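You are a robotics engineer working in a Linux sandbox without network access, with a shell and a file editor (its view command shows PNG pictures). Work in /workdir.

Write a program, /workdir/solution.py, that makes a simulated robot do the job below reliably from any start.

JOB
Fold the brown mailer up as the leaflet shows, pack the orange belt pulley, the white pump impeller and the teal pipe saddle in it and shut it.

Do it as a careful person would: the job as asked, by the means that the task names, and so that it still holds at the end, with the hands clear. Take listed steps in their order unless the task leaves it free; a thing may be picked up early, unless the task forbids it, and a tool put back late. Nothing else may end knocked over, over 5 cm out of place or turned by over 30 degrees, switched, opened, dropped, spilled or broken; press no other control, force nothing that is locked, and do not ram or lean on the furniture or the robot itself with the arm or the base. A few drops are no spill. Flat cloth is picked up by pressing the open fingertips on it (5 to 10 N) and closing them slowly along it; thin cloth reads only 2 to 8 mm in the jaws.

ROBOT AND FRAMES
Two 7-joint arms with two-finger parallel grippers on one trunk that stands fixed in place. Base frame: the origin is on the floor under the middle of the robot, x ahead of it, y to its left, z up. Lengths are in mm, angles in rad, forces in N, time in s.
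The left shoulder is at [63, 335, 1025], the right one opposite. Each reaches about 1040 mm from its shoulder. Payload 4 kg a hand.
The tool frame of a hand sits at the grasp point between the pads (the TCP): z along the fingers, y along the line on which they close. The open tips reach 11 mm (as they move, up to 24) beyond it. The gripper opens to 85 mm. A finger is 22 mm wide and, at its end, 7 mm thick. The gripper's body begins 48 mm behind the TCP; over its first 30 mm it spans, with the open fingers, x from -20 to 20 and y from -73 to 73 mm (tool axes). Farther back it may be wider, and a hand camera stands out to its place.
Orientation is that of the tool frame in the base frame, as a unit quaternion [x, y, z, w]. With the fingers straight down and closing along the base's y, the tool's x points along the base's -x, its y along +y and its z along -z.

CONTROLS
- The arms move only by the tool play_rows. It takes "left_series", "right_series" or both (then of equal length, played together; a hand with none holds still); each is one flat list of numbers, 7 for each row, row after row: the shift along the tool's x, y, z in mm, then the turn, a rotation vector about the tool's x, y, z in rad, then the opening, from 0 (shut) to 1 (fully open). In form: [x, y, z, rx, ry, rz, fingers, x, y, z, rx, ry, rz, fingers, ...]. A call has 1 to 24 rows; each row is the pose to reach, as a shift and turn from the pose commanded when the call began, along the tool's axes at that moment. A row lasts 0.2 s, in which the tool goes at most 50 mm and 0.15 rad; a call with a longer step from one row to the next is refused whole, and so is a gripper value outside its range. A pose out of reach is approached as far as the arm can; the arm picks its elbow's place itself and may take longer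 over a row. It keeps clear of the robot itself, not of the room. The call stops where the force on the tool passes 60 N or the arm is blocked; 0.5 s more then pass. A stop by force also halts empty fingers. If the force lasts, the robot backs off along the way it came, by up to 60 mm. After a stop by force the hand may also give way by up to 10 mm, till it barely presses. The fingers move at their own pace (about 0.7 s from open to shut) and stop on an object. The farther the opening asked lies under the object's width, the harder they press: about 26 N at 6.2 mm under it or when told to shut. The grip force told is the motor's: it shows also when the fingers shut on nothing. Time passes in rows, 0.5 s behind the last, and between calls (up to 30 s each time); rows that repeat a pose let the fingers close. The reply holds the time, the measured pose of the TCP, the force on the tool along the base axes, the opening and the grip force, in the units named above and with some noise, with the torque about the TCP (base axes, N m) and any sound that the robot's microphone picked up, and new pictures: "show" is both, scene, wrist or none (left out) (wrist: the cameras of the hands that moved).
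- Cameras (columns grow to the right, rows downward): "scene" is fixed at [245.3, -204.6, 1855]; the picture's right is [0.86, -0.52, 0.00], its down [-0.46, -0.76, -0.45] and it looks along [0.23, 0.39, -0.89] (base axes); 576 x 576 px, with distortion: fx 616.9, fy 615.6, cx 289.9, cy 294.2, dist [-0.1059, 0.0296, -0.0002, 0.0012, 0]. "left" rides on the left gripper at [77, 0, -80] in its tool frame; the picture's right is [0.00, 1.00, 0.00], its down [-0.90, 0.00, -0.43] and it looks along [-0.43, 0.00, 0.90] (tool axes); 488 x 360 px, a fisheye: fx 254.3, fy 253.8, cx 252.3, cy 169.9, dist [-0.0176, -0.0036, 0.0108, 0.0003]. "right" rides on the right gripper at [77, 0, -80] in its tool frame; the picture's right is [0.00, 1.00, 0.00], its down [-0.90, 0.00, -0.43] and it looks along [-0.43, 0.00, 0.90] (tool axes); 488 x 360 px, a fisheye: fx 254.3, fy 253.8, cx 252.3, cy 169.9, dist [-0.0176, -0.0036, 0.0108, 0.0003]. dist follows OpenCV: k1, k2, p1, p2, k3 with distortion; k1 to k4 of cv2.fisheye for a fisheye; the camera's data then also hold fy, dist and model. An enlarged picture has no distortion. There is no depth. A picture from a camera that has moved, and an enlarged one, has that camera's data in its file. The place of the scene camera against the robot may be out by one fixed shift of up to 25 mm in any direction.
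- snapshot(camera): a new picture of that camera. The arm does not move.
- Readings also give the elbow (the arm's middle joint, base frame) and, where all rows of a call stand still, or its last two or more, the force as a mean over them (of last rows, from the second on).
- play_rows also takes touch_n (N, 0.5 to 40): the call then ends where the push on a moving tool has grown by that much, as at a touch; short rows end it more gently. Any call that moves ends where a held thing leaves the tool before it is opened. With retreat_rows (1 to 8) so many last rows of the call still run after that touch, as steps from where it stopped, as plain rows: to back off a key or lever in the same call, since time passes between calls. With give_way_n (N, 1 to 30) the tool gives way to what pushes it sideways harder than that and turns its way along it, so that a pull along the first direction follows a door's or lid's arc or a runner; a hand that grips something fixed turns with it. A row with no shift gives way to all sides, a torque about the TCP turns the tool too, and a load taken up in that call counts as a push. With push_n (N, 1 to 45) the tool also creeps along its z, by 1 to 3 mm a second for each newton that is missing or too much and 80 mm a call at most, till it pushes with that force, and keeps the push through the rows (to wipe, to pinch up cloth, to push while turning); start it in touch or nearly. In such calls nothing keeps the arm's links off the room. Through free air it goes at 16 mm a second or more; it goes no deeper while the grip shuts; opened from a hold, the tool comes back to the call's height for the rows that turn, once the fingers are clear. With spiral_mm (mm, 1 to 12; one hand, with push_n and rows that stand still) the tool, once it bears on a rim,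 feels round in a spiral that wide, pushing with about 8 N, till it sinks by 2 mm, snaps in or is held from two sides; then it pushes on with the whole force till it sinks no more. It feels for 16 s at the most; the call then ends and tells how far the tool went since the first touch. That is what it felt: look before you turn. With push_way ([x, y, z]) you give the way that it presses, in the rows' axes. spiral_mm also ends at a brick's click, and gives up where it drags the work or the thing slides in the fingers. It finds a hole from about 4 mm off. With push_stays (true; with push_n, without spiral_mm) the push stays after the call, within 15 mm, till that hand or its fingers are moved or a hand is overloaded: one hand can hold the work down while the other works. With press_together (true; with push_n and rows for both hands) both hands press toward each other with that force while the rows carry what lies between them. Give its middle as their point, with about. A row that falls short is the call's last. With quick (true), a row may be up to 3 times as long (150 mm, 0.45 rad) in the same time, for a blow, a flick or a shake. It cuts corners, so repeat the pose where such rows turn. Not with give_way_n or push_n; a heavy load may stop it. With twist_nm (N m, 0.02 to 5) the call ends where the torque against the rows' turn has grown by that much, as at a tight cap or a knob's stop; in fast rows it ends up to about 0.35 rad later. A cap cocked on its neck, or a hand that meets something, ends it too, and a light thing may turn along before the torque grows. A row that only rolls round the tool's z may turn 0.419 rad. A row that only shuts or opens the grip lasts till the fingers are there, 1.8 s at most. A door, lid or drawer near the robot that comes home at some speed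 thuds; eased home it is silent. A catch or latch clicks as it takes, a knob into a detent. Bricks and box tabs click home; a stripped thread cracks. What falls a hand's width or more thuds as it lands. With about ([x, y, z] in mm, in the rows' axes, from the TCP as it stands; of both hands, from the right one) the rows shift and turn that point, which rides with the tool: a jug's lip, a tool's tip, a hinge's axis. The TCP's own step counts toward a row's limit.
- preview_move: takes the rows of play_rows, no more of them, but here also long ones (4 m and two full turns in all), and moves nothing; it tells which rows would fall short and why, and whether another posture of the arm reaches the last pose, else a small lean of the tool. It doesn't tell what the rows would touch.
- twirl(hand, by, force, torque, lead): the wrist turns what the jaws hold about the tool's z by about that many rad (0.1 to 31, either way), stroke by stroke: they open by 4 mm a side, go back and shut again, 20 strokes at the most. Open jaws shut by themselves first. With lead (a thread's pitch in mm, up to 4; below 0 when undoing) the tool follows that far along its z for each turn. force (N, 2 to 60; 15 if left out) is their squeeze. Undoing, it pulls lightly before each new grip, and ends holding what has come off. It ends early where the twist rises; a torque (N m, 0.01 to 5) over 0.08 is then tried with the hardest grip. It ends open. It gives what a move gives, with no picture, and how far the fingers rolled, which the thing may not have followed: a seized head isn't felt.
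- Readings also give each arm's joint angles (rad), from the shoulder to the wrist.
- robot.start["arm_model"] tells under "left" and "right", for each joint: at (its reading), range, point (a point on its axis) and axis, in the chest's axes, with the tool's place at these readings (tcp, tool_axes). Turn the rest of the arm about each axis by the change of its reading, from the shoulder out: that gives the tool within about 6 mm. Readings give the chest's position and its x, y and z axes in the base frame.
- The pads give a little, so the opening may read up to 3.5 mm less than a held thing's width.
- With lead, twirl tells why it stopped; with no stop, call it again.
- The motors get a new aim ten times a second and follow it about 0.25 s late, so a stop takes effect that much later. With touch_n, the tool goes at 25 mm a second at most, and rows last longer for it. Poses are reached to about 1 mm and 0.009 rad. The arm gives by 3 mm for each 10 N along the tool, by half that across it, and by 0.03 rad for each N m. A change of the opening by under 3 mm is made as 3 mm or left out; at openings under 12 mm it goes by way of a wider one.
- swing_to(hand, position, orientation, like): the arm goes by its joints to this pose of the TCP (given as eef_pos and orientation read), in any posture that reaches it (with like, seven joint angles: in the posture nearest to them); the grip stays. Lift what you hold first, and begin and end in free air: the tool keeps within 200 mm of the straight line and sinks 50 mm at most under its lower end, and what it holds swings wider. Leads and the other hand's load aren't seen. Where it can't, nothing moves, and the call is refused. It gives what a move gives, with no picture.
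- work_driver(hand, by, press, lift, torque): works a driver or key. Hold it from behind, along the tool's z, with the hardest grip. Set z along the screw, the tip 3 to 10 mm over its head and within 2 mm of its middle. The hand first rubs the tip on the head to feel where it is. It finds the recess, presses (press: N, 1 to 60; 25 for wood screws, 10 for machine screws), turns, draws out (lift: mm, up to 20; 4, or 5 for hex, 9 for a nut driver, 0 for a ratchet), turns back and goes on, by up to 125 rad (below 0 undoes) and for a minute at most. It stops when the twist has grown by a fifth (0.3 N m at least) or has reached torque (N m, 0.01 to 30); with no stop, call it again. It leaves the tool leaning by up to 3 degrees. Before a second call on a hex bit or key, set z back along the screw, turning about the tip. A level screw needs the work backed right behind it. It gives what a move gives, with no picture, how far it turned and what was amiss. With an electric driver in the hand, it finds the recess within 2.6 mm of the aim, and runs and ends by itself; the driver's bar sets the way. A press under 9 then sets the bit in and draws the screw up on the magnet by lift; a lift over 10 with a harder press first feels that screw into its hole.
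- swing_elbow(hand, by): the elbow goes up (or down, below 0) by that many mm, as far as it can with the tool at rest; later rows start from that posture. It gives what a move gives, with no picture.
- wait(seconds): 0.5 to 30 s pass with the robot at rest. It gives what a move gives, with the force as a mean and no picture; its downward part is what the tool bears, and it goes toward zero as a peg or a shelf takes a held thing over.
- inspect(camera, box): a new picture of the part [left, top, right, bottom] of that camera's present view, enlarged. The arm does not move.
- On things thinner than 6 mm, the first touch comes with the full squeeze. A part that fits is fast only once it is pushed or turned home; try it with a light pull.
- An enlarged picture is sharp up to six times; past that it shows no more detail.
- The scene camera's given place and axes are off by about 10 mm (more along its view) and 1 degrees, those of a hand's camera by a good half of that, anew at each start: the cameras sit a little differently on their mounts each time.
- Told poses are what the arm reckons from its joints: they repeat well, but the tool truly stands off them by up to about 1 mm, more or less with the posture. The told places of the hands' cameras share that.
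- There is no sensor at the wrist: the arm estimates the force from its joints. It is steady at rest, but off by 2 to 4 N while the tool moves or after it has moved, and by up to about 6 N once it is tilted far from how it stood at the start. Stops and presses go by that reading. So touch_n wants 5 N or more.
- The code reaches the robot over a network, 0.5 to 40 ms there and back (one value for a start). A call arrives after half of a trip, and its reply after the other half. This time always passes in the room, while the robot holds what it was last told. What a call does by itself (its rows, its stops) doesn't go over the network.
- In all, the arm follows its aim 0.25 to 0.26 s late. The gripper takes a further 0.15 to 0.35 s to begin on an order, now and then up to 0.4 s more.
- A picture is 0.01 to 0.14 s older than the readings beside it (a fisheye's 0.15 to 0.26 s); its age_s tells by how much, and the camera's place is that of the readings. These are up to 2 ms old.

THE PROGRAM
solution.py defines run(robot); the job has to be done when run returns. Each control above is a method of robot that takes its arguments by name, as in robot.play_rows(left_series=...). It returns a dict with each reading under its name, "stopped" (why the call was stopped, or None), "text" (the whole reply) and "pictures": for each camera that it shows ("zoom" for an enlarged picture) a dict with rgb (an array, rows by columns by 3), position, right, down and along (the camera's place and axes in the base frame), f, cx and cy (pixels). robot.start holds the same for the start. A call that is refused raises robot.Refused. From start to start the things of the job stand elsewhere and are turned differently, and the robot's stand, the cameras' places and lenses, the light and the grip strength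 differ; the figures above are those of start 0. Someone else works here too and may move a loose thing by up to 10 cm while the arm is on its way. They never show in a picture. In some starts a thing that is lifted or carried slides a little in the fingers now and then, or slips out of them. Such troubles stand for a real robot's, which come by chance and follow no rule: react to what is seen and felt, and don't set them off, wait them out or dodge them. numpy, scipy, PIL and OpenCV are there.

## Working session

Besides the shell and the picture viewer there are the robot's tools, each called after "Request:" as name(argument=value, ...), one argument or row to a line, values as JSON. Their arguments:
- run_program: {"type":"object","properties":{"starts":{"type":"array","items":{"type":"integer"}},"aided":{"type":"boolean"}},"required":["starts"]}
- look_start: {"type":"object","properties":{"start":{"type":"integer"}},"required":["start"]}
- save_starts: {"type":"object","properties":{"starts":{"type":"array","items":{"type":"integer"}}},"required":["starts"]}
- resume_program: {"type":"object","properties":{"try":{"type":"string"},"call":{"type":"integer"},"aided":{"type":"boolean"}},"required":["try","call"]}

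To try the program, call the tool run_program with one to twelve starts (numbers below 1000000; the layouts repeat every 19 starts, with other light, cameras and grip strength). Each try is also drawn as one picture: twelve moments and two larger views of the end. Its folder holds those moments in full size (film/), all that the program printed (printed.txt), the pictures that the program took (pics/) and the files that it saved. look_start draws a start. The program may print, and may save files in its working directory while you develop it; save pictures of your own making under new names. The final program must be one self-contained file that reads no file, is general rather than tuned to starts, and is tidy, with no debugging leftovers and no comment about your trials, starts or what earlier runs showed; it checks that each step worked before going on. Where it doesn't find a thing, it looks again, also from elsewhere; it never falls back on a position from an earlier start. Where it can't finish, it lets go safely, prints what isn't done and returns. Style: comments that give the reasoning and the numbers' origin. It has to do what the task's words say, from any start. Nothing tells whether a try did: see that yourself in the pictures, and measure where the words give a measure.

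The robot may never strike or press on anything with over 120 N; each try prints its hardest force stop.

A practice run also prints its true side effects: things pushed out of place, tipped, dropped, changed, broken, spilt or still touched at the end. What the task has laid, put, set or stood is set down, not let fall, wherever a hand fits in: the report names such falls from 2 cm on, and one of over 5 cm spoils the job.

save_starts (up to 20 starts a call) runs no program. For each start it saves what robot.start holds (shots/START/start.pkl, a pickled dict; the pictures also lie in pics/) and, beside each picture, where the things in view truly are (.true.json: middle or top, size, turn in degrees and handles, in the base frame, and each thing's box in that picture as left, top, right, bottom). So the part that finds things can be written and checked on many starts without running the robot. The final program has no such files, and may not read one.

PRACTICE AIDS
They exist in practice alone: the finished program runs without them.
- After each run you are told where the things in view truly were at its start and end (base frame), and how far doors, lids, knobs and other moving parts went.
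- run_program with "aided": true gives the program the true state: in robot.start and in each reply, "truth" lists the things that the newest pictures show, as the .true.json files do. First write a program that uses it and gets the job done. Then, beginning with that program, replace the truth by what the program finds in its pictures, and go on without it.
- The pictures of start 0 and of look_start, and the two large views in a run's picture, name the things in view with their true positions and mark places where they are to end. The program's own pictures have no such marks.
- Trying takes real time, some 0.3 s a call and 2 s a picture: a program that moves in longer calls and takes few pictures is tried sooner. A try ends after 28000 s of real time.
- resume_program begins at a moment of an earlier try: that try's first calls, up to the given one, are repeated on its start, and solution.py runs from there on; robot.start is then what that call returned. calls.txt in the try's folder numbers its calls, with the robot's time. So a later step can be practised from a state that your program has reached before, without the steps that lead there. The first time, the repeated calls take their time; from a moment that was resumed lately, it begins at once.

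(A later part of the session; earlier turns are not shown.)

Request:
run_program(
  starts=[794618,337063,942656,465438,878744,940297,830904,678985,55104,598793,985218,329116],
)

```text
start 794618: the program ran to its end; ended at 870 s after 387 calls; force stops 0; side effects: none; picture: runs/097_start794618/film.png
truly, at the start (base frame, mm): brown mailer middle [462.0, 342.0, 741.0], turned -117.0 degrees; orange belt pulley middle [661.0, -88.0, 752.0], turned 99.0 degrees; brown mailer inside top [466.0, 340.0, 743.0], turned -117.0 degrees; white pump impeller middle [592.0, -99.0, 752.0], turned 99.0 degrees; teal pipe saddle middle [524.0, -110.0, 752.0], turned 99.0 degrees; grey order tray middle [592.0, -99.0, 744.0], turned 99.0 degrees; brown mailer left back ear middle [586.0, 399.0, 741.0], turned to 0.0 degrees (shut 90.0, open 0.0); brown mailer left outer wall middle [518.0, 451.0, 741.0], turned to -0.0 degrees (shut 90.0, open 0.0); brown mailer left wall top middle [536.0, 484.0, 741.0], turned to -0.0 degrees (shut 90.0, open 0.0); brown mailer back wall middle [538.0, 302.0, 741.0], turned to -0.0 degrees (shut 90.0, open 0.0); brown mailer left inner wall middle [553.0, 516.0, 741.0], turned to -0.0 degrees (shut 90.0, open 0.0); brown mailer left front ear middle [437.0, 476.0, 741.0], turned to -0.0 degrees (shut 90.0, open 0.0); brown mailer left lid wing middle [659.0, 354.0, 741.0], turned to 0.0 degrees (shut 90.0, open 0.0); brown mailer front wall middle [386.0, 381.0, 741.0], turned to 0.0 degrees (shut 90.0, open 0.0); brown mailer lid middle [612.0, 264.0, 741.0], turned to -0.0 degrees (shut 90.0, open 0.0); brown mailer right back ear middle [487.0, 208.0, 741.0], turned to 0.0 degrees (shut 90.0, open 0.0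)
truly, at the end (base frame, mm): brown mailer middle [481.0, 123.0, 741.0], turned -90.0 degrees; orange belt pulley middle [493.0, 124.0, 751.0], turned 153.0 degrees; brown mailer inside top [485.0, 123.0, 743.0], turned -90.0 degrees; white pump impeller middle [500.0, 166.0, 759.0], turned -132.0 degrees; teal pipe saddle middle [451.0, 126.0, 754.0], turned -89.0 degrees; grey order tray middle [592.0, -99.0, 744.0], turned 99.0 degrees; brown mailer right wall top middle [481.0, 38.0, 810.0], turned to 87.7 degrees (shut 90.0, open 0.0); brown mailer left wall top middle [481.0, 209.0, 809.0], turned to 93.3 degrees (shut 90.0, open 0.0); brown mailer right outer wall middle [481.0, 35.0, 776.0], turned to 89.6 degrees (shut 90.0, open 0.0); brown mailer left outer wall middle [481.0, 212.0, 776.0], turned to 89.6 degrees (shut 90.0, open 0.0); brown mailer right lid wing middle [483.0, 46.0, 782.0], turned to 89.1 degrees (shut 90.0, open 0.0); brown mailer right inner wall middle [481.0, 42.0, 777.0], turned to 91.7 degrees (shut 90.0, open 0.0); brown mailer left lid wing middle [483.0, 201.0, 782.0], turned to 89.8 degrees (shut 90.0, open 0.0); brown mailer left inner wall middle [481.0, 205.0, 776.0], turned to 86.0 degrees (shut 90.0, open 0.0); blue cloth middle [713.0, 715.0, 763.0], its own corners [[637.0, 739.0, 741.0], [644.0, 626.0, 747.0], [791.0, 749.0, 741.0], [698.0, 777.0, 758.0]], 21% lying open
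truly, parts that move: brown mailer left back ear turns from 90 (shut) to 0 (open) degrees: 0 at the start, -45.5 to 158 on the way, 89.5 at the end; brown mailer left outer wall turns from 90 (shut) to 0 (open) degrees: -0 at the start, -0 to 90.3 on the way, 89.6 at the end; brown mailer left wall top turns from 90 (shut) to 0 (open) degrees: -0 at the start, -0 to 98.4 on the way, 93.3 at the end; brown mailer back wall turns from 90 (shut) to 0 (open) degrees: -0 at the start, -0.4 to 152.9 on the way, 91.1 at the end; brown mailer left inner wall turns from 90 (shut) to 0 (open) degrees: -0 at the start, -0 to 99.5 on the way, 86 at the end; brown mailer left front ear turns from 90 (shut) to 0 (open) degrees: -0 at the start, -0 to 154.8 on the way, 89.4 at the end; brown mailer left lid wing turns from 90 (shut) to 0 (open) degrees: 0 at the start, 0 to 153.3 on the way, 89.8 at the end; brown mailer front wall turns from 90 (shut) to 0 (open) degrees: 0 at the start, -16.5 to 90.8 on the way, 89.3 at the end
orange belt pulley: stopped in row 24 (right hand): the held thing left the tool; the commanded pose is now the measured one
The mailer is folded, packed and shut.

start 337063: the program ran to its end; ended at 854 s after 385 calls; force stops 0; side effects: none; picture: runs/097_start337063/film.png
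truly, at the start (base frame, mm): brown mailer middle [453.0, 190.0, 741.0], turned -115.0 degrees; orange belt pulley middle [531.0, -239.0, 752.0], turned 4.0 degrees; brown mailer inside top [457.0, 188.0, 743.0], turned -115.0 degrees; white pump impeller middle [526.0, -169.0, 752.0], turned 4.0 degrees; teal pipe saddle middle [522.0, -100.0, 752.0], turned 4.0 degrees; grey order tray middle [526.0, -169.0, 744.0], turned 4.0 degrees; brown mailer right lid wing middle [563.0, 26.0, 741.0], turned to 0.0 degrees (shut 90.0, open 0.0); brown mailer left outer wall middle [505.0, 301.0, 741.0], turned to -0.0 degrees (shut 90.0, open 0.0); brown mailer right back ear middle [483.0, 57.0, 741.0], turned to 0.0 degrees (shut 90.0, open 0.0); brown mailer right inner wall middle [370.0, 12.0, 741.0], turned to -0.0 degrees (shut 90.0, open 0.0); brown mailer left back ear middle [575.0, 252.0, 741.0], turned to 0.0 degrees (shut 90.0, open 0.0); brown mailer back wall middle [531.0, 154.0, 741.0], turned to -0.0 degrees (shut 90.0, open 0.0); brown mailer left wall top middle [521.0, 335.0, 741.0], turned to -0.0 degrees (shut 90.0, open 0.0); brown mailer left front ear middle [423.0, 323.0, 741.0], turned to -0.0 degrees (shut 90.0, open 0.0); brown mailer front wall middle [376.0, 226.0, 741.0], turned to 0.0 degrees (shut 90.0, open 0.0); brown mailer right wall top middle [385.0, 45.0, 741.0], turned to -0.0 degrees (shut 90.0, open 0.0)
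truly, at the end (base frame, mm): brown mailer middle [484.0, 118.0, 741.0], turned -90.0 degrees; orange belt pulley middle [499.0, 80.0, 751.0], turned 64.0 degrees; brown mailer inside top [488.0, 118.0, 743.0], turned -90.0 degrees; teal pipe saddle middle [470.0, 119.0, 751.0], turned -90.0 degrees; grey order tray middle [526.0, -169.0, 744.0], turned 4.0 degrees; brown mailer left wall top middle [485.0, 204.0, 809.0], turned to 93.2 degrees (shut 90.0, open 0.0); brown mailer right wall top middle [483.0, 33.0, 809.0], turned to 91.3 degrees (shut 90.0, open 0.0); brown mailer left outer wall middle [485.0, 207.0, 776.0], turned to 89.6 degrees (shut 90.0, open 0.0); brown mailer right outer wall middle [483.0, 30.0, 776.0], turned to 89.6 degrees (shut 90.0, open 0.0); brown mailer left lid wing middle [486.0, 196.0, 782.0], turned to 89.2 degrees (shut 90.0, open 0.0); brown mailer right lid wing middle [485.0, 41.0, 782.0], turned to 89.1 degrees (shut 90.0, open 0.0); brown mailer left inner wall middle [485.0, 200.0, 776.0], turned to 86.2 degrees (shut 90.0, open 0.0); brown mailer right inner wall middle [483.0, 37.0, 776.0], turned to 88.1 degrees (shut 90.0, open 0.0); blue cloth middle [713.0, 665.0, 763.0], its own corners [[637.0, 689.0, 741.0], [644.0, 576.0, 747.0], [791.0, 699.0, 741.0], [698.0, 727.0, 758.0]], 21% lying open
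truly, parts that move: brown mailer right lid wing turns from 90 (shut) to 0 (open) degrees: 0 at the start, -10.9 to 149.2 on the way, 89.1 at the end; brown mailer left outer wall turns from 90 (shut) to 0 (open) degrees: -0 at the start, -0 to 90.4 on the way, 89.6 at the end; brown mailer right back ear turns from 90 (shut) to 0 (open) degrees: 0 at the start, -48 to 155.9 on the way, 89.4 at the end; brown mailer right inner wall turns from 90 (shut) to 0 (open) degrees: -0 at the start, -0 to 109.1 on the way, 88.1 at the end; brown mailer left back ear turns from 90 (shut) to 0 (open) degrees: 0 at the start, -48 to 157.7 on the way, 89.5 at the end; brown mailer back wall turns from 90 (shut) to 0 (open) degrees: -0 at the start, -0.3 to 153.6 on the way, 91.1 at the end; brown mailer left wall top turns from 90 (shut) to 0 (open) degrees: -0 at the start, -0 to 98.7 on the way, 93.2 at the end; brown mailer left front ear turns from 90 (shut) to 0 (open) degrees: -0 at the start, -0 to 159.1 on the way, 89.5 at the end
The mailer is folded, packed and shut.

start 942656: the program ran to its end; ended at 883 s after 393 calls; force stops 0; side effects: none; picture: runs/097_start942656/film.png
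truly, at the start (base frame, mm): brown mailer middle [430.0, 184.0, 741.0], turned -43.0 degrees; orange belt pulley middle [416.0, -165.0, 752.0], turned 5.0 degrees; brown mailer inside top [433.0, 187.0, 743.0], turned -43.0 degrees; white pump impeller middle [410.0, -95.0, 752.0], turned 5.0 degrees; teal pipe saddle middle [403.0, -26.0, 752.0], turned 5.0 degrees; brown mailer back wall middle [488.0, 246.0, 741.0], turned to -0.0 degrees (shut 90.0, open 0.0); brown mailer lid middle [546.0, 307.0, 741.0], turned to -0.0 degrees (shut 90.0, open 0.0); brown mailer left back ear middle [409.0, 319.0, 741.0], turned to 0.0 degrees (shut 90.0, open 0.0); brown mailer left lid wing middle [471.0, 377.0, 741.0], turned to 0.0 degrees (shut 90.0, open 0.0); brown mailer right back ear middle [566.0, 171.0, 741.0], turned to 0.0 degrees (shut 90.0, open 0.0); brown mailer left outer wall middle [340.0, 267.0, 741.0], turned to -0.0 degrees (shut 90.0, open 0.0); brown mailer right lid wing middle [620.0, 237.0, 741.0], turned to 0.0 degrees (shut 90.0, open 0.0); grey order tray middle [410.0, -95.0, 744.0], turned 5.0 degrees; brown mailer tuck flap middle [600.0, 366.0, 741.0], turned to -0.0 degrees (shut 90.0, open 0.0); brown mailer left wall top middle [313.0, 293.0, 741.0], turned to -0.0 degrees (shut 90.0, open 0.0); brown mailer right outer wall middle [519.0, 100.0, 741.0], turned to -0.0 degrees (shut 90.0, open 0.0)
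truly, at the end (base frame, mm): brown mailer middle [491.0, 147.0, 741.0], turned -90.0 degrees; orange belt pulley middle [505.0, 103.0, 751.0], turned 30.0 degrees; brown mailer inside top [495.0, 147.0, 743.0], turned -90.0 degrees; teal pipe saddle middle [464.0, 145.0, 751.0], turned 90.0 degrees; grey order tray middle [410.0, -95.0, 744.0], turned 5.0 degrees; brown mailer left wall top middle [491.0, 232.0, 809.0], turned to 93.4 degrees (shut 90.0, open 0.0); brown mailer right wall top middle [492.0, 62.0, 810.0], turned to 89.8 degrees (shut 90.0, open 0.0); blue cloth middle [663.0, 715.0, 763.0], its own corners [[587.0, 739.0, 741.0], [594.0, 626.0, 747.0], [741.0, 749.0, 741.0], [648.0, 777.0, 758.0]], 21% lying open; brown mailer left outer wall middle [491.0, 235.0, 776.0], turned to 89.6 degrees (shut 90.0, open 0.0); brown mailer right outer wall middle [492.0, 58.0, 776.0], turned to 89.6 degrees (shut 90.0, open 0.0); brown mailer right front ear middle [463.0, 62.0, 774.0], turned to 89.4 degrees (shut 90.0, open 0.0); brown mailer left lid wing middle [493.0, 224.0, 782.0], turned to 89.1 degrees (shut 90.0, open 0.0); brown mailer right lid wing middle [494.0, 69.0, 782.0], turned to 89.1 degrees (shut 90.0, open 0.0); brown mailer left inner wall middle [491.0, 228.0, 776.0], turned to 85.9 degrees (shut 90.0, open 0.0); brown mailer right inner wall middle [492.0, 65.0, 776.0], turned to 89.6 degrees (shut 90.0, open 0.0)
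truly, parts that move: brown mailer back wall turns from 90 (shut) to 0 (open) degrees: -0 at the start, -0 to 153.4 on the way, 91.1 at the end; brown mailer lid turns from 90 (shut) to 0 (open) degrees: -0 at the start, -29.8 to 91.5 on the way, 91.4 at the end; brown mailer left back ear turns from 90 (shut) to 0 (open) degrees: 0 at the start, -47.3 to 155.6 on the way, 89.5 at the end; brown mailer left lid wing turns from 90 (shut) to 0 (open) degrees: 0 at the start, 0 to 151.6 on the way, 89.1 at the end; brown mailer right back ear turns from 90 (shut) to 0 (open) degrees: 0 at the start, -47.3 to 155.9 on the way, 89.4 at the end; brown mailer left outer wall turns from 90 (shut) to 0 (open) degrees: -0 at the start, -0 to 90.3 on the way, 89.6 at the end; brown mailer right lid wing turns from 90 (shut) to 0 (open) degrees: 0 at the start, -11.4 to 151.8 on the way, 89.1 at the end; brown mailer tuck flap turns from 90 (shut) to 0 (open) degrees: -0 at the start, -2 to 124.1 on the way, 88.2 at the end
The mailer is folded, packed and shut.

start 465438: the program ran to its end; ended at 857 s after 383 calls; force stops 0; side effects: none; picture: runs/097_start465438/film.png
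truly, at the start (base frame, mm): brown mailer middle [416.0, 256.0, 741.0], turned -104.0 degrees; orange belt pulley middle [597.0, -94.0, 752.0], turned -150.0 degrees; brown mailer inside top [420.0, 255.0, 743.0], turned -104.0 degrees; white pump impeller middle [632.0, -155.0, 752.0], turned -150.0 degrees; teal pipe saddle middle [667.0, -215.0, 752.0], turned -150.0 degrees; brown mailer back wall middle [499.0, 235.0, 741.0], turned to -0.0 degrees (shut 90.0, open 0.0); brown mailer lid middle [580.0, 215.0, 741.0], turned to -0.0 degrees (shut 90.0, open 0.0); brown mailer left back ear middle [524.0, 340.0, 741.0], turned to 0.0 degrees (shut 90.0, open 0.0); brown mailer right back ear middle [471.0, 131.0, 741.0], turned to 0.0 degrees (shut 90.0, open 0.0); grey order tray middle [632.0, -155.0, 744.0], turned -150.0 degrees; brown mailer left lid wing middle [605.0, 314.0, 741.0], turned to 0.0 degrees (shut 90.0, open 0.0); brown mailer right lid wing middle [554.0, 116.0, 741.0], turned to 0.0 degrees (shut 90.0, open 0.0); brown mailer left outer wall middle [446.0, 375.0, 741.0], turned to -0.0 degrees (shut 90.0, open 0.0); brown mailer right outer wall middle [386.0, 138.0, 741.0], turned to -0.0 degrees (shut 90.0, open 0.0); brown mailer front wall middle [333.0, 277.0, 741.0], turned to -0.0 degrees (shut 90.0, open 0.0); brown mailer left wall top middle [455.0, 411.0, 741.0], turned to -0.0 degrees (shut 90.0, open 0.0)
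truly, at the end (base frame, mm): brown mailer middle [482.0, 120.0, 741.0], turned -90.0 degrees; orange belt pulley middle [500.0, 82.0, 751.0], turned -28.0 degrees; brown mailer inside top [486.0, 120.0, 743.0], turned -90.0 degrees; teal pipe saddle middle [465.0, 120.0, 751.0], turned -90.0 degrees; grey order tray middle [632.0, -155.0, 744.0], turned -150.0 degrees; brown mailer left wall top middle [482.0, 206.0, 809.0], turned to 92.6 degrees (shut 90.0, open 0.0); brown mailer right wall top middle [482.0, 35.0, 809.0], turned to 90.4 degrees (shut 90.0, open 0.0); brown mailer left outer wall middle [482.0, 209.0, 776.0], turned to 89.6 degrees (shut 90.0, open 0.0); brown mailer left lid wing middle [484.0, 198.0, 783.0], turned to 89.1 degrees (shut 90.0, open 0.0); brown mailer right lid wing middle [484.0, 43.0, 783.0], turned to 89.1 degrees (shut 90.0, open 0.0); brown mailer right front ear middle [453.0, 35.0, 774.0], turned to 89.4 degrees (shut 90.0, open 0.0); brown mailer right inner wall middle [482.0, 39.0, 776.0], turned to 89.0 degrees (shut 90.0, open 0.0); blue cloth middle [714.0, 665.0, 763.0], its own corners [[637.0, 688.0, 741.0], [644.0, 576.0, 747.0], [791.0, 699.0, 741.0], [698.0, 726.0, 758.0]], 21% lying open
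truly, parts that move: brown mailer back wall turns from 90 (shut) to 0 (open) degrees: -0 at the start, -0.1 to 153.3 on the way, 91.1 at the end; brown mailer lid turns from 90 (shut) to 0 (open) degrees: -0 at the start, -29.5 to 90.6 on the way, 90.5 at the end; brown mailer left back ear turns from 90 (shut) to 0 (open) degrees: 0 at the start, -47.2 to 152.1 on the way, 89.5 at the end; brown mailer right back ear turns from 90 (shut) to 0 (open) degrees: 0 at the start, -47.2 to 158.7 on the way, 89.4 at the end; brown mailer left lid wing turns from 90 (shut) to 0 (open) degrees: 0 at the start, 0 to 151.5 on the way, 89.1 at the end; brown mailer right lid wing turns from 90 (shut) to 0 (open) degrees: 0 at the start, -12 to 152.3 on the way, 89.1 at the end; brown mailer left outer wall turns from 90 (shut) to 0 (open) degrees: -0 at the start, -0 to 90.4 on the way, 89.6 at the end; brown mailer right outer wall turns from 90 (shut) to 0 (open) degrees: -0 at the start, -0 to 90.4 on the way, 89.6 at the end
The mailer is folded, packed and shut.

start 878744: the program ran to its end; ended at 848 s after 385 calls; force stops 0; side effects: none; picture: runs/097_start878744/film.png
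truly, at the start (base frame, mm): brown mailer middle [502.0, 78.0, 741.0], turned -108.0 degrees; orange belt pulley middle [444.0, -357.0, 752.0], turned -32.0 degrees; brown mailer inside top [506.0, 76.0, 743.0], turned -108.0 degrees; white pump impeller middle [481.0, -298.0, 752.0], turned -32.0 degrees; teal pipe saddle middle [518.0, -239.0, 752.0], turned -32.0 degrees; brown mailer front wall middle [421.0, 103.0, 741.0], turned to 0.0 degrees (shut 90.0, open 0.0); brown mailer right front ear middle [389.0, 0.0, 741.0], turned to -0.0 degrees (shut 90.0, open 0.0); brown mailer right outer wall middle [465.0, -39.0, 741.0], turned to -0.0 degrees (shut 90.0, open 0.0); brown mailer back wall middle [583.0, 52.0, 741.0], turned to -0.0 degrees (shut 90.0, open 0.0); brown mailer right wall top middle [454.0, -75.0, 741.0], turned to -0.0 degrees (shut 90.0, open 0.0); brown mailer right back ear middle [550.0, -50.0, 741.0], turned to 0.0 degrees (shut 90.0, open 0.0); brown mailer left front ear middle [454.0, 206.0, 741.0], turned to -0.0 degrees (shut 90.0, open 0.0); brown mailer left outer wall middle [539.0, 194.0, 741.0], turned to -0.0 degrees (shut 90.0, open 0.0); brown mailer right inner wall middle [443.0, -110.0, 741.0], turned to -0.0 degrees (shut 90.0, open 0.0); brown mailer left back ear middle [614.0, 155.0, 741.0], turned to 0.0 degrees (shut 90.0, open 0.0); brown mailer left wall top middle [550.0, 230.0, 741.0], turned to -0.0 degrees (shut 90.0, open 0.0)
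truly, at the end (base frame, mm): brown mailer middle [483.0, 117.0, 741.0], turned -91.0 degrees; orange belt pulley middle [499.0, 74.0, 751.0], turned 22.0 degrees; brown mailer inside top [487.0, 117.0, 743.0], turned -91.0 degrees; teal pipe saddle middle [457.0, 118.0, 751.0], turned 89.0 degrees; grey order tray middle [481.0, -298.0, 744.0], turned -32.0 degrees; blue cloth middle [714.0, 515.0, 763.0], its own corners [[637.0, 539.0, 741.0], [644.0, 426.0, 747.0], [791.0, 549.0, 741.0], [698.0, 577.0, 758.0]], 21% lying open; brown mailer left wall top middle [484.0, 202.0, 809.0], turned to 93.0 degrees (shut 90.0, open 0.0); brown mailer right wall top middle [482.0, 32.0, 810.0], turned to 88.2 degrees (shut 90.0, open 0.0); brown mailer left outer wall middle [484.0, 206.0, 776.0], turned to 89.6 degrees (shut 90.0, open 0.0); brown mailer right outer wall middle [482.0, 29.0, 776.0], turned to 89.6 degrees (shut 90.0, open 0.0); brown mailer left lid wing middle [485.0, 194.0, 783.0], turned to 91.1 degrees (shut 90.0, open 0.0); brown mailer left inner wall middle [484.0, 199.0, 776.0], turned to 86.4 degrees (shut 90.0, open 0.0); brown mailer right lid wing middle [484.0, 40.0, 783.0], turned to 89.1 degrees (shut 90.0, open 0.0); brown mailer right front ear middle [453.0, 32.0, 774.0], turned to 89.4 degrees (shut 90.0, open 0.0); brown mailer right inner wall middle [482.0, 36.0, 777.0], turned to 91.2 degrees (shut 90.0, open 0.0)
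truly, parts that move: brown mailer front wall turns from 90 (shut) to 0 (open) degrees: 0 at the start, -16.7 to 91.1 on the way, 89.3 at the end; brown mailer right front ear turns from 90 (shut) to 0 (open) degrees: -0 at the start, -0 to 156.8 on the way, 89.4 at the end; brown mailer right outer wall turns from 90 (shut) to 0 (open) degrees: -0 at the start, -0.1 to 90.4 on the way, 89.6 at the end; brown mailer back wall turns from 90 (shut) to 0 (open) degrees: -0 at the start, -0.1 to 153.4 on the way, 91 at the end; brown mailer right wall top turns from 90 (shut) to 0 (open) degrees: -0 at the start, -0 to 96.6 on the way, 88.2 at the end; brown mailer right back ear turns from 90 (shut) to 0 (open) degrees: 0 at the start, -47.5 to 155 on the way, 90 at the end; brown mailer left front ear turns from 90 (shut) to 0 (open) degrees: -0 at the start, -0 to 157 on the way, 89.7 at the end; brown mailer left outer wall turns from 90 (shut) to 0 (open) degrees: -0 at the start, -0 to 90.4 on the way, 89.6 at the end
The mailer is folded, packed and shut.

start 940297: the program ran to its end; ended at 855 s after 385 calls; force stops 0; side effects: none; picture: runs/097_start940297/film.png
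truly, at the start (base frame, mm): brown mailer middle [447.0, 65.0, 741.0], turned -102.0 degrees; orange belt pulley middle [626.0, -199.0, 752.0], turned 135.0 degrees; brown mailer inside top [451.0, 65.0, 743.0], turned -102.0 degrees; white pump impeller middle [576.0, -248.0, 752.0], turned 135.0 degrees; teal pipe saddle middle [526.0, -297.0, 752.0], turned 135.0 degrees; brown mailer back wall middle [531.0, 48.0, 741.0], turned to -0.0 degrees (shut 90.0, open 0.0); brown mailer left back ear middle [551.0, 154.0, 741.0], turned to 0.0 degrees (shut 90.0, open 0.0); brown mailer lid middle [613.0, 31.0, 741.0], turned to -0.0 degrees (shut 90.0, open 0.0); brown mailer left lid wing middle [633.0, 131.0, 741.0], turned to 0.0 degrees (shut 90.0, open 0.0); brown mailer left outer wall middle [472.0, 185.0, 741.0], turned to -0.0 degrees (shut 90.0, open 0.0); brown mailer left wall top middle [479.0, 222.0, 741.0], turned to -0.0 degrees (shut 90.0, open 0.0); brown mailer right back ear middle [507.0, -57.0, 741.0], turned to 0.0 degrees (shut 90.0, open 0.0); brown mailer left inner wall middle [487.0, 258.0, 741.0], turned to -0.0 degrees (shut 90.0, open 0.0); brown mailer right lid wing middle [591.0, -69.0, 741.0], turned to 0.0 degrees (shut 90.0, open 0.0); brown mailer front wall middle [363.0, 83.0, 741.0], turned to 0.0 degrees (shut 90.0, open 0.0); brown mailer tuck flap middle [691.0, 15.0, 741.0], turned to -0.0 degrees (shut 90.0, open 0.0)
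truly, at the end (base frame, mm): brown mailer middle [481.0, 123.0, 741.0], turned -90.0 degrees; orange belt pulley middle [495.0, 83.0, 751.0], turned -174.0 degrees; brown mailer inside top [485.0, 123.0, 743.0], turned -90.0 degrees; teal pipe saddle middle [467.0, 125.0, 751.0], turned -91.0 degrees; grey order tray middle [576.0, -248.0, 744.0], turned 135.0 degrees; brown mailer left wall top middle [482.0, 208.0, 809.0], turned to 92.4 degrees (shut 90.0, open 0.0); brown mailer right wall top middle [480.0, 38.0, 810.0], turned to 90.2 degrees (shut 90.0, open 0.0); blue cloth middle [714.0, 565.0, 763.0], its own corners [[637.0, 588.0, 741.0], [644.0, 476.0, 747.0], [791.0, 599.0, 741.0], [698.0, 626.0, 758.0]], 21% lying open; brown mailer left outer wall middle [482.0, 212.0, 776.0], turned to 89.6 degrees (shut 90.0, open 0.0); brown mailer right outer wall middle [480.0, 35.0, 776.0], turned to 89.6 degrees (shut 90.0, open 0.0); brown mailer left lid wing middle [483.0, 201.0, 783.0], turned to 89.1 degrees (shut 90.0, open 0.0); brown mailer right lid wing middle [482.0, 46.0, 783.0], turned to 90.5 degrees (shut 90.0, open 0.0); brown mailer right inner wall middle [481.0, 42.0, 776.0], turned to 89.2 degrees (shut 90.0, open 0.0); brown mailer left inner wall middle [482.0, 205.0, 776.0], turned to 87.0 degrees (shut 90.0, open 0.0)
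truly, parts that move: brown mailer back wall turns from 90 (shut) to 0 (open) degrees: -0 at the start, -0 to 152.8 on the way, 91.1 at the end; brown mailer left back ear turns from 90 (shut) to 0 (open) degrees: 0 at the start, -45.1 to 156.7 on the way, 89.5 at the end; brown mailer lid turns from 90 (shut) to 0 (open) degrees: -0 at the start, -28.9 to 90.9 on the way, 90.7 at the end; brown mailer left lid wing turns from 90 (shut) to 0 (open) degrees: 0 at the start, 0 to 151.5 on the way, 89.1 at the end; brown mailer left outer wall turns from 90 (shut) to 0 (open) degrees: -0 at the start, -0 to 90.3 on the way, 89.6 at the end; brown mailer left wall top turns from 90 (shut) to 0 (open) degrees: -0 at the start, -0 to 98.5 on the way, 92.4 at the end; brown mailer right back ear turns from 90 (shut) to 0 (open) degrees: 0 at the start, -45.1 to 160.4 on the way, 89.4 at the end; brown mailer left inner wall turns from 90 (shut) to 0 (open) degrees: -0 at the start, -0 to 109 on the way, 87 at the end
The mailer is folded, packed and shut.

start 830904: the program ran to its end; ended at 862 s after 383 calls; force stops 0; side effects: none; picture: runs/097_start830904/film.png
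truly, at the start (base frame, mm): brown mailer middle [479.0, 160.0, 741.0], turned -87.0 degrees; orange belt pulley middle [561.0, -140.0, 752.0], turned -89.0 degrees; brown mailer inside top [483.0, 160.0, 743.0], turned -87.0 degrees; white pump impeller middle [631.0, -139.0, 752.0], turned -89.0 degrees; teal pipe saddle middle [701.0, -137.0, 752.0], turned -89.0 degrees; grey order tray middle [631.0, -139.0, 744.0], turned -89.0 degrees; brown mailer right inner wall middle [491.0, -36.0, 741.0], turned to -0.0 degrees (shut 90.0, open 0.0); brown mailer back wall middle [564.0, 165.0, 741.0], turned to -0.0 degrees (shut 90.0, open 0.0); brown mailer left back ear middle [556.0, 273.0, 741.0], turned to 0.0 degrees (shut 90.0, open 0.0); brown mailer left outer wall middle [472.0, 282.0, 741.0], turned to -0.0 degrees (shut 90.0, open 0.0); brown mailer front wall middle [394.0, 155.0, 741.0], turned to 0.0 degrees (shut 90.0, open 0.0); brown mailer right wall top middle [488.0, 1.0, 741.0], turned to -0.0 degrees (shut 90.0, open 0.0); brown mailer left wall top middle [469.0, 320.0, 741.0], turned to -0.0 degrees (shut 90.0, open 0.0); brown mailer left front ear middle [389.0, 263.0, 741.0], turned to -0.0 degrees (shut 90.0, open 0.0); brown mailer lid middle [648.0, 170.0, 741.0], turned to -0.0 degrees (shut 90.0, open 0.0); brown mailer right back ear middle [569.0, 58.0, 741.0], turned to 0.0 degrees (shut 90.0, open 0.0)
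truly, at the end (base frame, mm): brown mailer middle [483.0, 121.0, 741.0], turned -90.0 degrees; orange belt pulley middle [501.0, 84.0, 751.0], turned -59.0 degrees; brown mailer inside top [487.0, 121.0, 743.0], turned -90.0 degrees; teal pipe saddle middle [461.0, 121.0, 751.0], turned 90.0 degrees; grey order tray middle [631.0, -139.0, 744.0], turned -89.0 degrees; brown mailer right wall top middle [483.0, 36.0, 810.0], turned to 88.6 degrees (shut 90.0, open 0.0); brown mailer left wall top middle [483.0, 206.0, 809.0], turned to 93.0 degrees (shut 90.0, open 0.0); blue cloth middle [713.0, 615.0, 763.0], its own corners [[637.0, 639.0, 741.0], [644.0, 526.0, 747.0], [791.0, 649.0, 741.0], [698.0, 677.0, 758.0]], 21% lying open; brown mailer right outer wall middle [483.0, 32.0, 776.0], turned to 89.6 degrees (shut 90.0, open 0.0); brown mailer left outer wall middle [483.0, 209.0, 776.0], turned to 89.6 degrees (shut 90.0, open 0.0); brown mailer right front ear middle [454.0, 36.0, 774.0], turned to 89.4 degrees (shut 90.0, open 0.0); brown mailer right lid wing middle [485.0, 43.0, 782.0], turned to 89.1 degrees (shut 90.0, open 0.0); brown mailer left lid wing middle [485.0, 198.0, 782.0], turned to 89.3 degrees (shut 90.0, open 0.0); brown mailer right inner wall middle [483.0, 39.0, 777.0], turned to 90.7 degrees (shut 90.0, open 0.0); brown mailer left inner wall middle [483.0, 202.0, 776.0], turned to 86.4 degrees (shut 90.0, open 0.0)
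truly, parts that move: brown mailer right inner wall turns from 90 (shut) to 0 (open) degrees: -0 at the start, -0 to 109.2 on the way, 90.7 at the end; brown mailer back wall turns from 90 (shut) to 0 (open) degrees: -0 at the start, -0.2 to 152 on the way, 91.1 at the end; brown mailer left back ear turns from 90 (shut) to 0 (open) degrees: 0 at the start, -41.7 to 153.4 on the way, 89.5 at the end; brown mailer left outer wall turns from 90 (shut) to 0 (open) degrees: -0 at the start, -0 to 90.3 on the way, 89.6 at the end; brown mailer front wall turns from 90 (shut) to 0 (open) degrees: 0 at the start, -16.5 to 90.6 on the way, 89.3 at the end; brown mailer right wall top turns from 90 (shut) to 0 (open) degrees: -0 at the start, -0 to 95.5 on the way, 88.6 at the end; brown mailer left wall top turns from 90 (shut) to 0 (open) degrees: -0 at the start, -0 to 98.2 on the way, 93 at the end; brown mailer left front ear turns from 90 (shut) to 0 (open) degrees: -0 at the start, -0 to 157.1 on the way, 89.4 at the end
The mailer is folded, packed and shut.

start 678985: the program ran to its end; ended at 842 s after 386 calls; force stops 0; side effects: none; picture: runs/097_start678985/film.png
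truly, at the start (base frame, mm): brown mailer middle [349.0, 47.0, 741.0], turned -96.0 degrees; orange belt pulley middle [374.0, -289.0, 752.0], turned -56.0 degrees; brown mailer inside top [353.0, 47.0, 743.0], turned -96.0 degrees; white pump impeller middle [431.0, -249.0, 752.0], turned -56.0 degrees; teal pipe saddle middle [489.0, -210.0, 752.0], turned -56.0 degrees; brown mailer lid middle [517.0, 29.0, 741.0], turned to -0.0 degrees (shut 90.0, open 0.0); brown mailer tuck flap middle [597.0, 20.0, 741.0], turned to -0.0 degrees (shut 90.0, open 0.0); brown mailer left lid wing middle [528.0, 130.0, 741.0], turned to 0.0 degrees (shut 90.0, open 0.0); brown mailer back wall middle [434.0, 38.0, 741.0], turned to -0.0 degrees (shut 90.0, open 0.0); brown mailer right lid wing middle [505.0, -73.0, 741.0], turned to 0.0 degrees (shut 90.0, open 0.0); brown mailer left back ear middle [444.0, 145.0, 741.0], turned to 0.0 degrees (shut 90.0, open 0.0); grey order tray middle [431.0, -249.0, 744.0], turned -56.0 degrees; brown mailer right back ear middle [420.0, -69.0, 741.0], turned to 0.0 degrees (shut 90.0, open 0.0); brown mailer left outer wall middle [362.0, 169.0, 741.0], turned to -0.0 degrees (shut 90.0, open 0.0); brown mailer right outer wall middle [335.0, -75.0, 741.0], turned to -0.0 degrees (shut 90.0, open 0.0); brown mailer left wall top middle [366.0, 206.0, 741.0], turned to -0.0 degrees (shut 90.0, open 0.0)
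truly, at the end (base frame, mm): brown mailer middle [483.0, 118.0, 741.0], turned -91.0 degrees; orange belt pulley middle [497.0, 76.0, 751.0], turned 1.0 degrees; brown mailer inside top [487.0, 118.0, 743.0], turned -91.0 degrees; teal pipe saddle middle [459.0, 118.0, 751.0], turned 90.0 degrees; grey order tray middle [431.0, -249.0, 744.0], turned -56.0 degrees; blue cloth middle [614.0, 565.0, 763.0], its own corners [[537.0, 589.0, 741.0], [544.0, 476.0, 747.0], [691.0, 599.0, 741.0], [598.0, 627.0, 758.0]], 21% lying open; brown mailer left wall top middle [485.0, 203.0, 809.0], turned to 93.5 degrees (shut 90.0, open 0.0); brown mailer right wall top middle [482.0, 33.0, 809.0], turned to 90.6 degrees (shut 90.0, open 0.0); brown mailer left outer wall middle [485.0, 207.0, 776.0], turned to 89.6 degrees (shut 90.0, open 0.0); brown mailer right outer wall middle [482.0, 30.0, 776.0], turned to 89.6 degrees (shut 90.0, open 0.0); brown mailer left lid wing middle [487.0, 195.0, 782.0], turned to 90.2 degrees (shut 90.0, open 0.0); brown mailer right lid wing middle [484.0, 41.0, 782.0], turned to 89.1 degrees (shut 90.0, open 0.0); brown mailer left inner wall middle [485.0, 200.0, 776.0], turned to 85.8 degrees (shut 90.0, open 0.0); brown mailer right inner wall middle [482.0, 37.0, 776.0], turned to 88.8 degrees (shut 90.0, open 0.0)
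truly, parts that move: brown mailer lid turns from 90 (shut) to 0 (open) degrees: -0 at the start, -29.7 to 91.5 on the way, 91.4 at the end; brown mailer tuck flap turns from 90 (shut) to 0 (open) degrees: -0 at the start, -1.8 to 124.6 on the way, 88.3 at the end; brown mailer left lid wing turns from 90 (shut) to 0 (open) degrees: 0 at the start, 0 to 155.1 on the way, 90.2 at the end; brown mailer back wall turns from 90 (shut) to 0 (open) degrees: -0 at the start, -0 to 153.5 on the way, 91.1 at the end; brown mailer right lid wing turns from 90 (shut) to 0 (open) degrees: 0 at the start, -11.8 to 151 on the way, 89.1 at the end; brown mailer left back ear turns from 90 (shut) to 0 (open) degrees: 0 at the start, -47.8 to 156.7 on the way, 89.5 at the end; brown mailer right back ear turns from 90 (shut) to 0 (open) degrees: 0 at the start, -47.8 to 156.9 on the way, 89.4 at the end; brown mailer left outer wall turns from 90 (shut) to 0 (open) degrees: -0 at the start, -0 to 90.4 on the way, 89.6 at the end
The mailer is folded, packed and shut.

start 55104: the program ran to its end; ended at 891 s after 408 calls; force stops 0; side effects: none; picture: runs/097_start55104/film.png
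truly, at the start (base frame, mm): brown mailer middle [456.0, 70.0, 741.0], turned -50.0 degrees; orange belt pulley middle [583.0, -349.0, 752.0], turned -7.0 degrees; brown mailer inside top [459.0, 73.0, 743.0], turned -50.0 degrees; white pump impeller middle [592.0, -279.0, 752.0], turned -7.0 degrees; teal pipe saddle middle [601.0, -210.0, 752.0], turned -7.0 degrees; brown mailer left outer wall middle [377.0, 164.0, 741.0], turned to -0.0 degrees (shut 90.0, open 0.0); brown mailer left back ear middle [451.0, 207.0, 741.0], turned to 0.0 degrees (shut 90.0, open 0.0); brown mailer back wall middle [521.0, 126.0, 741.0], turned to -0.0 degrees (shut 90.0, open 0.0); brown mailer left wall top middle [353.0, 193.0, 741.0], turned to -0.0 degrees (shut 90.0, open 0.0); brown mailer left front ear middle [322.0, 99.0, 741.0], turned to -0.0 degrees (shut 90.0, open 0.0); brown mailer front wall middle [391.0, 16.0, 741.0], turned to 0.0 degrees (shut 90.0, open 0.0); brown mailer left inner wall middle [329.0, 221.0, 741.0], turned to -0.0 degrees (shut 90.0, open 0.0); brown mailer left lid wing middle [519.0, 257.0, 741.0], turned to 0.0 degrees (shut 90.0, open 0.0); brown mailer lid middle [585.0, 180.0, 741.0], turned to -0.0 degrees (shut 90.0, open 0.0); grey order tray middle [592.0, -279.0, 744.0], turned -7.0 degrees; brown mailer right back ear middle [589.0, 42.0, 741.0], turned to 0.0 degrees (shut 90.0, open 0.0)
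truly, at the end (base frame, mm): brown mailer middle [481.0, 120.0, 741.0], turned -91.0 degrees; orange belt pulley middle [497.0, 78.0, 751.0], turned 46.0 degrees; brown mailer inside top [485.0, 120.0, 743.0], turned -91.0 degrees; teal pipe saddle middle [458.0, 120.0, 751.0], turned 89.0 degrees; grey order tray middle [592.0, -279.0, 744.0], turned -7.0 degrees; brown mailer right wall top middle [479.0, 34.0, 810.0], turned to 90.0 degrees (shut 90.0, open 0.0); brown mailer left wall top middle [483.0, 205.0, 809.0], turned to 92.6 degrees (shut 90.0, open 0.0); blue cloth middle [714.0, 565.0, 763.0], its own corners [[637.0, 589.0, 741.0], [644.0, 476.0, 747.0], [791.0, 599.0, 741.0], [698.0, 627.0, 758.0]], 21% lying open; brown mailer right outer wall middle [479.0, 31.0, 776.0], turned to 89.6 degrees (shut 90.0, open 0.0); brown mailer left outer wall middle [483.0, 208.0, 776.0], turned to 89.6 degrees (shut 90.0, open 0.0); brown mailer right lid wing middle [482.0, 43.0, 783.0], turned to 91.1 degrees (shut 90.0, open 0.0); brown mailer right inner wall middle [479.0, 38.0, 776.0], turned to 89.4 degrees (shut 90.0, open 0.0); brown mailer left lid wing middle [485.0, 197.0, 783.0], turned to 89.8 degrees (shut 90.0, open 0.0); brown mailer left inner wall middle [483.0, 201.0, 776.0], turned to 86.8 degrees (shut 90.0, open 0.0)
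truly, parts that move: brown mailer left outer wall turns from 90 (shut) to 0 (open) degrees: -0 at the start, -0 to 90.3 on the way, 89.6 at the end; brown mailer left back ear turns from 90 (shut) to 0 (open) degrees: 0 at the start, -44.1 to 157.7 on the way, 89.5 at the end; brown mailer back wall turns from 90 (shut) to 0 (open) degrees: -0 at the start, -0.1 to 152.5 on the way, 90.7 at the end; brown mailer left wall top turns from 90 (shut) to 0 (open) degrees: -0 at the start, -0 to 98.4 on the way, 92.6 at the end; brown mailer left front ear turns from 90 (shut) to 0 (open) degrees: -0 at the start, -0 to 154.3 on the way, 89.5 at the end; brown mailer front wall turns from 90 (shut) to 0 (open) degrees: 0 at the start, -16 to 90.5 on the way, 89.7 at the end; brown mailer left inner wall turns from 90 (shut) to 0 (open) degrees: -0 at the start, -0 to 109.2 on the way, 86.8 at the end; brown mailer left lid wing turns from 90 (shut) to 0 (open) degrees: 0 at the start, 0 to 153.1 on the way, 89.8 at the end
white pump impeller: the white pump impeller is not in the jaws
The mailer is folded, packed and shut.

start 598793: the program ran to its end; ended at 849 s after 385 calls; force stops 0; side effects: none; picture: runs/097_start598793/film.png
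truly, at the start (base frame, mm): brown mailer middle [390.0, 113.0, 741.0], turned -48.0 degrees; orange belt pulley middle [398.0, -281.0, 752.0], turned 48.0 degrees; brown mailer inside top [393.0, 116.0, 743.0], turned -48.0 degrees; white pump impeller middle [346.0, -234.0, 752.0], turned 48.0 degrees; teal pipe saddle middle [295.0, -187.0, 752.0], turned 48.0 degrees; brown mailer right lid wing middle [584.0, 151.0, 741.0], turned to 0.0 degrees (shut 90.0, open 0.0); brown mailer lid middle [515.0, 227.0, 741.0], turned to -0.0 degrees (shut 90.0, open 0.0); brown mailer back wall middle [453.0, 171.0, 741.0], turned to -0.0 degrees (shut 90.0, open 0.0); brown mailer right back ear middle [525.0, 90.0, 741.0], turned to 0.0 degrees (shut 90.0, open 0.0); brown mailer tuck flap middle [575.0, 281.0, 741.0], turned to -0.0 degrees (shut 90.0, open 0.0); brown mailer right outer wall middle [472.0, 22.0, 741.0], turned to -0.0 degrees (shut 90.0, open 0.0); brown mailer left lid wing middle [446.0, 302.0, 741.0], turned to 0.0 degrees (shut 90.0, open 0.0); brown mailer left back ear middle [380.0, 249.0, 741.0], turned to 0.0 degrees (shut 90.0, open 0.0); brown mailer right wall top middle [498.0, -5.0, 741.0], turned to -0.0 degrees (shut 90.0, open 0.0); grey order tray middle [346.0, -234.0, 744.0], turned 48.0 degrees; brown mailer right inner wall middle [522.0, -32.0, 741.0], turned to -0.0 degrees (shut 90.0, open 0.0)
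truly, at the end (base frame, mm): brown mailer middle [482.0, 118.0, 741.0], turned -91.0 degrees; orange belt pulley middle [496.0, 77.0, 751.0], turned 100.0 degrees; brown mailer inside top [486.0, 118.0, 743.0], turned -91.0 degrees; teal pipe saddle middle [456.0, 117.0, 751.0], turned 89.0 degrees; blue cloth middle [614.0, 565.0, 763.0], its own corners [[537.0, 589.0, 741.0], [544.0, 476.0, 747.0], [691.0, 599.0, 741.0], [598.0, 627.0, 758.0]], 21% lying open; grey order tray middle [346.0, -234.0, 744.0], turned 48.0 degrees; brown mailer right wall top middle [480.0, 32.0, 809.0], turned to 90.8 degrees (shut 90.0, open 0.0); brown mailer left wall top middle [483.0, 203.0, 809.0], turned to 93.1 degrees (shut 90.0, open 0.0); brown mailer right outer wall middle [480.0, 29.0, 776.0], turned to 89.6 degrees (shut 90.0, open 0.0); brown mailer left outer wall middle [483.0, 206.0, 776.0], turned to 89.6 degrees (shut 90.0, open 0.0); brown mailer right lid wing middle [482.0, 41.0, 782.0], turned to 89.9 degrees (shut 90.0, open 0.0); brown mailer left lid wing middle [485.0, 195.0, 782.0], turned to 89.3 degrees (shut 90.0, open 0.0); brown mailer right inner wall middle [480.0, 36.0, 776.0], turned to 88.5 degrees (shut 90.0, open 0.0); brown mailer left inner wall middle [483.0, 199.0, 776.0], turned to 86.3 degrees (shut 90.0, open 0.0)
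truly, parts that move: brown mailer right lid wing turns from 90 (shut) to 0 (open) degrees: 0 at the start, -11.4 to 153.7 on the way, 89.9 at the end; brown mailer lid turns from 90 (shut) to 0 (open) degrees: -0 at the start, -29.6 to 91.5 on the way, 91.3 at the end; brown mailer back wall turns from 90 (shut) to 0 (open) degrees: -0 at the start, -0 to 153.4 on the way, 91.1 at the end; brown mailer right back ear turns from 90 (shut) to 0 (open) degrees: 0 at the start, -47.6 to 158.6 on the way, 89.4 at the end; brown mailer tuck flap turns from 90 (shut) to 0 (open) degrees: -0 at the start, -1.8 to 125.6 on the way, 88.3 at the end; brown mailer right outer wall turns from 90 (shut) to 0 (open) degrees: -0 at the start, -0.1 to 90.4 on the way, 89.6 at the end; brown mailer left lid wing turns from 90 (shut) to 0 (open) degrees: 0 at the start, 0 to 153.2 on the way, 89.3 at the end; brown mailer left back ear turns from 90 (shut) to 0 (open) degrees: 0 at the start, -47.6 to 158.5 on the way, 89.5 at the end
The mailer is folded, packed and shut.

start 985218: the program ran to its end; ended at 854 s after 394 calls; force stops 0; side effects: none; picture: runs/097_start985218/film.png
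truly, at the start (base frame, mm): brown mailer middle [450.0, 6.0, 741.0], turned -118.0 degrees; orange belt pulley middle [614.0, -311.0, 752.0], turned 89.0 degrees; brown mailer inside top [453.0, 4.0, 743.0], turned -118.0 degrees; white pump impeller middle [545.0, -309.0, 752.0], turned 89.0 degrees; teal pipe saddle middle [475.0, -307.0, 752.0], turned 89.0 degrees; brown mailer front wall middle [374.0, 46.0, 741.0], turned to 0.0 degrees (shut 90.0, open 0.0); brown mailer left outer wall middle [507.0, 114.0, 741.0], turned to -0.0 degrees (shut 90.0, open 0.0); brown mailer back wall middle [525.0, -34.0, 741.0], turned to -0.0 degrees (shut 90.0, open 0.0); brown mailer left front ear middle [426.0, 140.0, 741.0], turned to -0.0 degrees (shut 90.0, open 0.0); brown mailer left back ear middle [574.0, 62.0, 741.0], turned to 0.0 degrees (shut 90.0, open 0.0); brown mailer left wall top middle [524.0, 147.0, 741.0], turned to -0.0 degrees (shut 90.0, open 0.0); grey order tray middle [545.0, -309.0, 744.0], turned 89.0 degrees; brown mailer right outer wall middle [392.0, -102.0, 741.0], turned to -0.0 degrees (shut 90.0, open 0.0); brown mailer right front ear middle [325.0, -50.0, 741.0], turned to -0.0 degrees (shut 90.0, open 0.0); brown mailer left inner wall middle [541.0, 179.0, 741.0], turned to -0.0 degrees (shut 90.0, open 0.0); brown mailer right back ear middle [474.0, -129.0, 741.0], turned to 0.0 degrees (shut 90.0, open 0.0)
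truly, at the end (base frame, mm): brown mailer middle [486.0, 118.0, 741.0], turned -91.0 degrees; orange belt pulley middle [499.0, 76.0, 751.0], turned 145.0 degrees; teal pipe saddle middle [470.0, 117.0, 751.0], turned -90.0 degrees; grey order tray middle [545.0, -309.0, 744.0], turned 89.0 degrees; blue cloth middle [664.0, 515.0, 763.0], its own corners [[587.0, 538.0, 741.0], [594.0, 426.0, 747.0], [741.0, 549.0, 741.0], [648.0, 576.0, 758.0]], 21% lying open; brown mailer right wall top middle [485.0, 33.0, 809.0], turned to 91.3 degrees (shut 90.0, open 0.0); brown mailer left wall top middle [487.0, 203.0, 809.0], turned to 93.4 degrees (shut 90.0, open 0.0); brown mailer right outer wall middle [485.0, 29.0, 776.0], turned to 89.6 degrees (shut 90.0, open 0.0); brown mailer left outer wall middle [487.0, 206.0, 776.0], turned to 89.6 degrees (shut 90.0, open 0.0); brown mailer right lid wing middle [486.0, 40.0, 784.0], turned to 89.1 degrees (shut 90.0, open 0.0); brown mailer right inner wall middle [485.0, 36.0, 776.0], turned to 88.1 degrees (shut 90.0, open 0.0); brown mailer left lid wing middle [488.0, 195.0, 784.0], turned to 89.2 degrees (shut 90.0, open 0.0); brown mailer left inner wall middle [487.0, 199.0, 776.0], turned to 86.0 degrees (shut 90.0, open 0.0)
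truly, parts that move: brown mailer front wall turns from 90 (shut) to 0 (open) degrees: 0 at the start, -18.1 to 90.9 on the way, 89.2 at the end; brown mailer left outer wall turns from 90 (shut) to 0 (open) degrees: -0 at the start, -0 to 90.4 on the way, 89.6 at the end; brown mailer back wall turns from 90 (shut) to 0 (open) degrees: -0 at the start, -0 to 153.5 on the way, 91.1 at the end; brown mailer left front ear turns from 90 (shut) to 0 (open) degrees: -0 at the start, -0 to 157.5 on the way, 89.5 at the end; brown mailer left back ear turns from 90 (shut) to 0 (open) degrees: 0 at the start, -47.8 to 156.4 on the way, 89.5 at the end; brown mailer left wall top turns from 90 (shut) to 0 (open) degrees: -0 at the start, -0 to 99.3 on the way, 93.4 at the end; brown mailer right outer wall turns from 90 (shut) to 0 (open) degrees: -0 at the start, -0 to 90.4 on the way, 89.6 at the end; brown mailer right front ear turns from 90 (shut) to 0 (open) degrees: -0 at the start, -0 to 157.9 on the way, 89.4 at the end
The mailer is folded, packed and shut.

start 329116: the program ran to its end; ended at 853 s after 385 calls; force stops 0; side effects: none; picture: runs/097_start329116/film.png
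truly, at the start (base frame, mm): brown mailer middle [423.0, 126.0, 741.0], turned -130.0 degrees; orange belt pulley middle [446.0, -186.0, 752.0], turned -90.0 degrees; brown mailer inside top [426.0, 124.0, 743.0], turned -130.0 degrees; white pump impeller middle [516.0, -186.0, 752.0], turned -90.0 degrees; teal pipe saddle middle [585.0, -185.0, 752.0], turned -90.0 degrees; grey order tray middle [516.0, -186.0, 744.0], turned -90.0 degrees; brown mailer right lid wing middle [487.0, -60.0, 741.0], turned to 0.0 degrees (shut 90.0, open 0.0); brown mailer front wall middle [357.0, 181.0, 741.0], turned to 0.0 degrees (shut 90.0, open 0.0); brown mailer left outer wall middle [501.0, 220.0, 741.0], turned to -0.0 degrees (shut 90.0, open 0.0); brown mailer left front ear middle [427.0, 263.0, 741.0], turned to -0.0 degrees (shut 90.0, open 0.0); brown mailer back wall middle [489.0, 71.0, 741.0], turned to -0.0 degrees (shut 90.0, open 0.0); brown mailer left wall top middle [525.0, 249.0, 741.0], turned to -0.0 degrees (shut 90.0, open 0.0); brown mailer left back ear middle [556.0, 155.0, 741.0], turned to 0.0 degrees (shut 90.0, open 0.0); brown mailer right front ear middle [289.0, 97.0, 741.0], turned to -0.0 degrees (shut 90.0, open 0.0); brown mailer right outer wall middle [344.0, 32.0, 741.0], turned to -0.0 degrees (shut 90.0, open 0.0); brown mailer left inner wall middle [548.0, 277.0, 741.0], turned to -0.0 degrees (shut 90.0, open 0.0)
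truly, at the end (base frame, mm): brown mailer middle [483.0, 119.0, 741.0], turned -91.0 degrees; orange belt pulley middle [498.0, 77.0, 751.0], turned -67.0 degrees; brown mailer inside top [487.0, 119.0, 743.0], turned -91.0 degrees; teal pipe saddle middle [456.0, 119.0, 751.0], turned 90.0 degrees; grey order tray middle [516.0, -186.0, 744.0], turned -90.0 degrees; blue cloth middle [613.0, 615.0, 763.0], its own corners [[537.0, 639.0, 741.0], [544.0, 526.0, 747.0], [691.0, 649.0, 741.0], [598.0, 677.0, 758.0]], 21% lying open; brown mailer right wall top middle [481.0, 34.0, 809.0], turned to 92.0 degrees (shut 90.0, open 0.0); brown mailer left wall top middle [485.0, 204.0, 809.0], turned to 93.0 degrees (shut 90.0, open 0.0); brown mailer right outer wall middle [481.0, 31.0, 776.0], turned to 89.6 degrees (shut 90.0, open 0.0); brown mailer left outer wall middle [485.0, 208.0, 776.0], turned to 89.6 degrees (shut 90.0, open 0.0); brown mailer right lid wing middle [483.0, 42.0, 782.0], turned to 89.1 degrees (shut 90.0, open 0.0); brown mailer right inner wall middle [481.0, 38.0, 776.0], turned to 87.4 degrees (shut 90.0, open 0.0); brown mailer left lid wing middle [487.0, 196.0, 782.0], turned to 89.2 degrees (shut 90.0, open 0.0); brown mailer left inner wall middle [485.0, 200.0, 776.0], turned to 86.4 degrees (shut 90.0, open 0.0)
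truly, parts that move: brown mailer right lid wing turns from 90 (shut) to 0 (open) degrees: 0 at the start, -11.7 to 149.7 on the way, 89.1 at the end; brown mailer front wall turns from 90 (shut) to 0 (open) degrees: 0 at the start, -17.2 to 91.1 on the way, 89.3 at the end; brown mailer left outer wall turns from 90 (shut) to 0 (open) degrees: -0 at the start, -0 to 90.4 on the way, 89.6 at the end; brown mailer left front ear turns from 90 (shut) to 0 (open) degrees: -0 at the start, -0 to 157.8 on the way, 89.4 at the end; brown mailer back wall turns from 90 (shut) to 0 (open) degrees: -0 at the start, -0 to 153 on the way, 91.1 at the end; brown mailer left wall top turns from 90 (shut) to 0 (open) degrees: -0 at the start, -0 to 98.3 on the way, 93 at the end; brown mailer left back ear turns from 90 (shut) to 0 (open) degrees: 0 at the start, -45.8 to 154.9 on the way, 89.5 at the end; brown mailer right front ear turns from 90 (shut) to 0 (open) degrees: -0 at the start, -0 to 157.7 on the way, 89.4 at the end
The mailer is folded, packed and shut.
```

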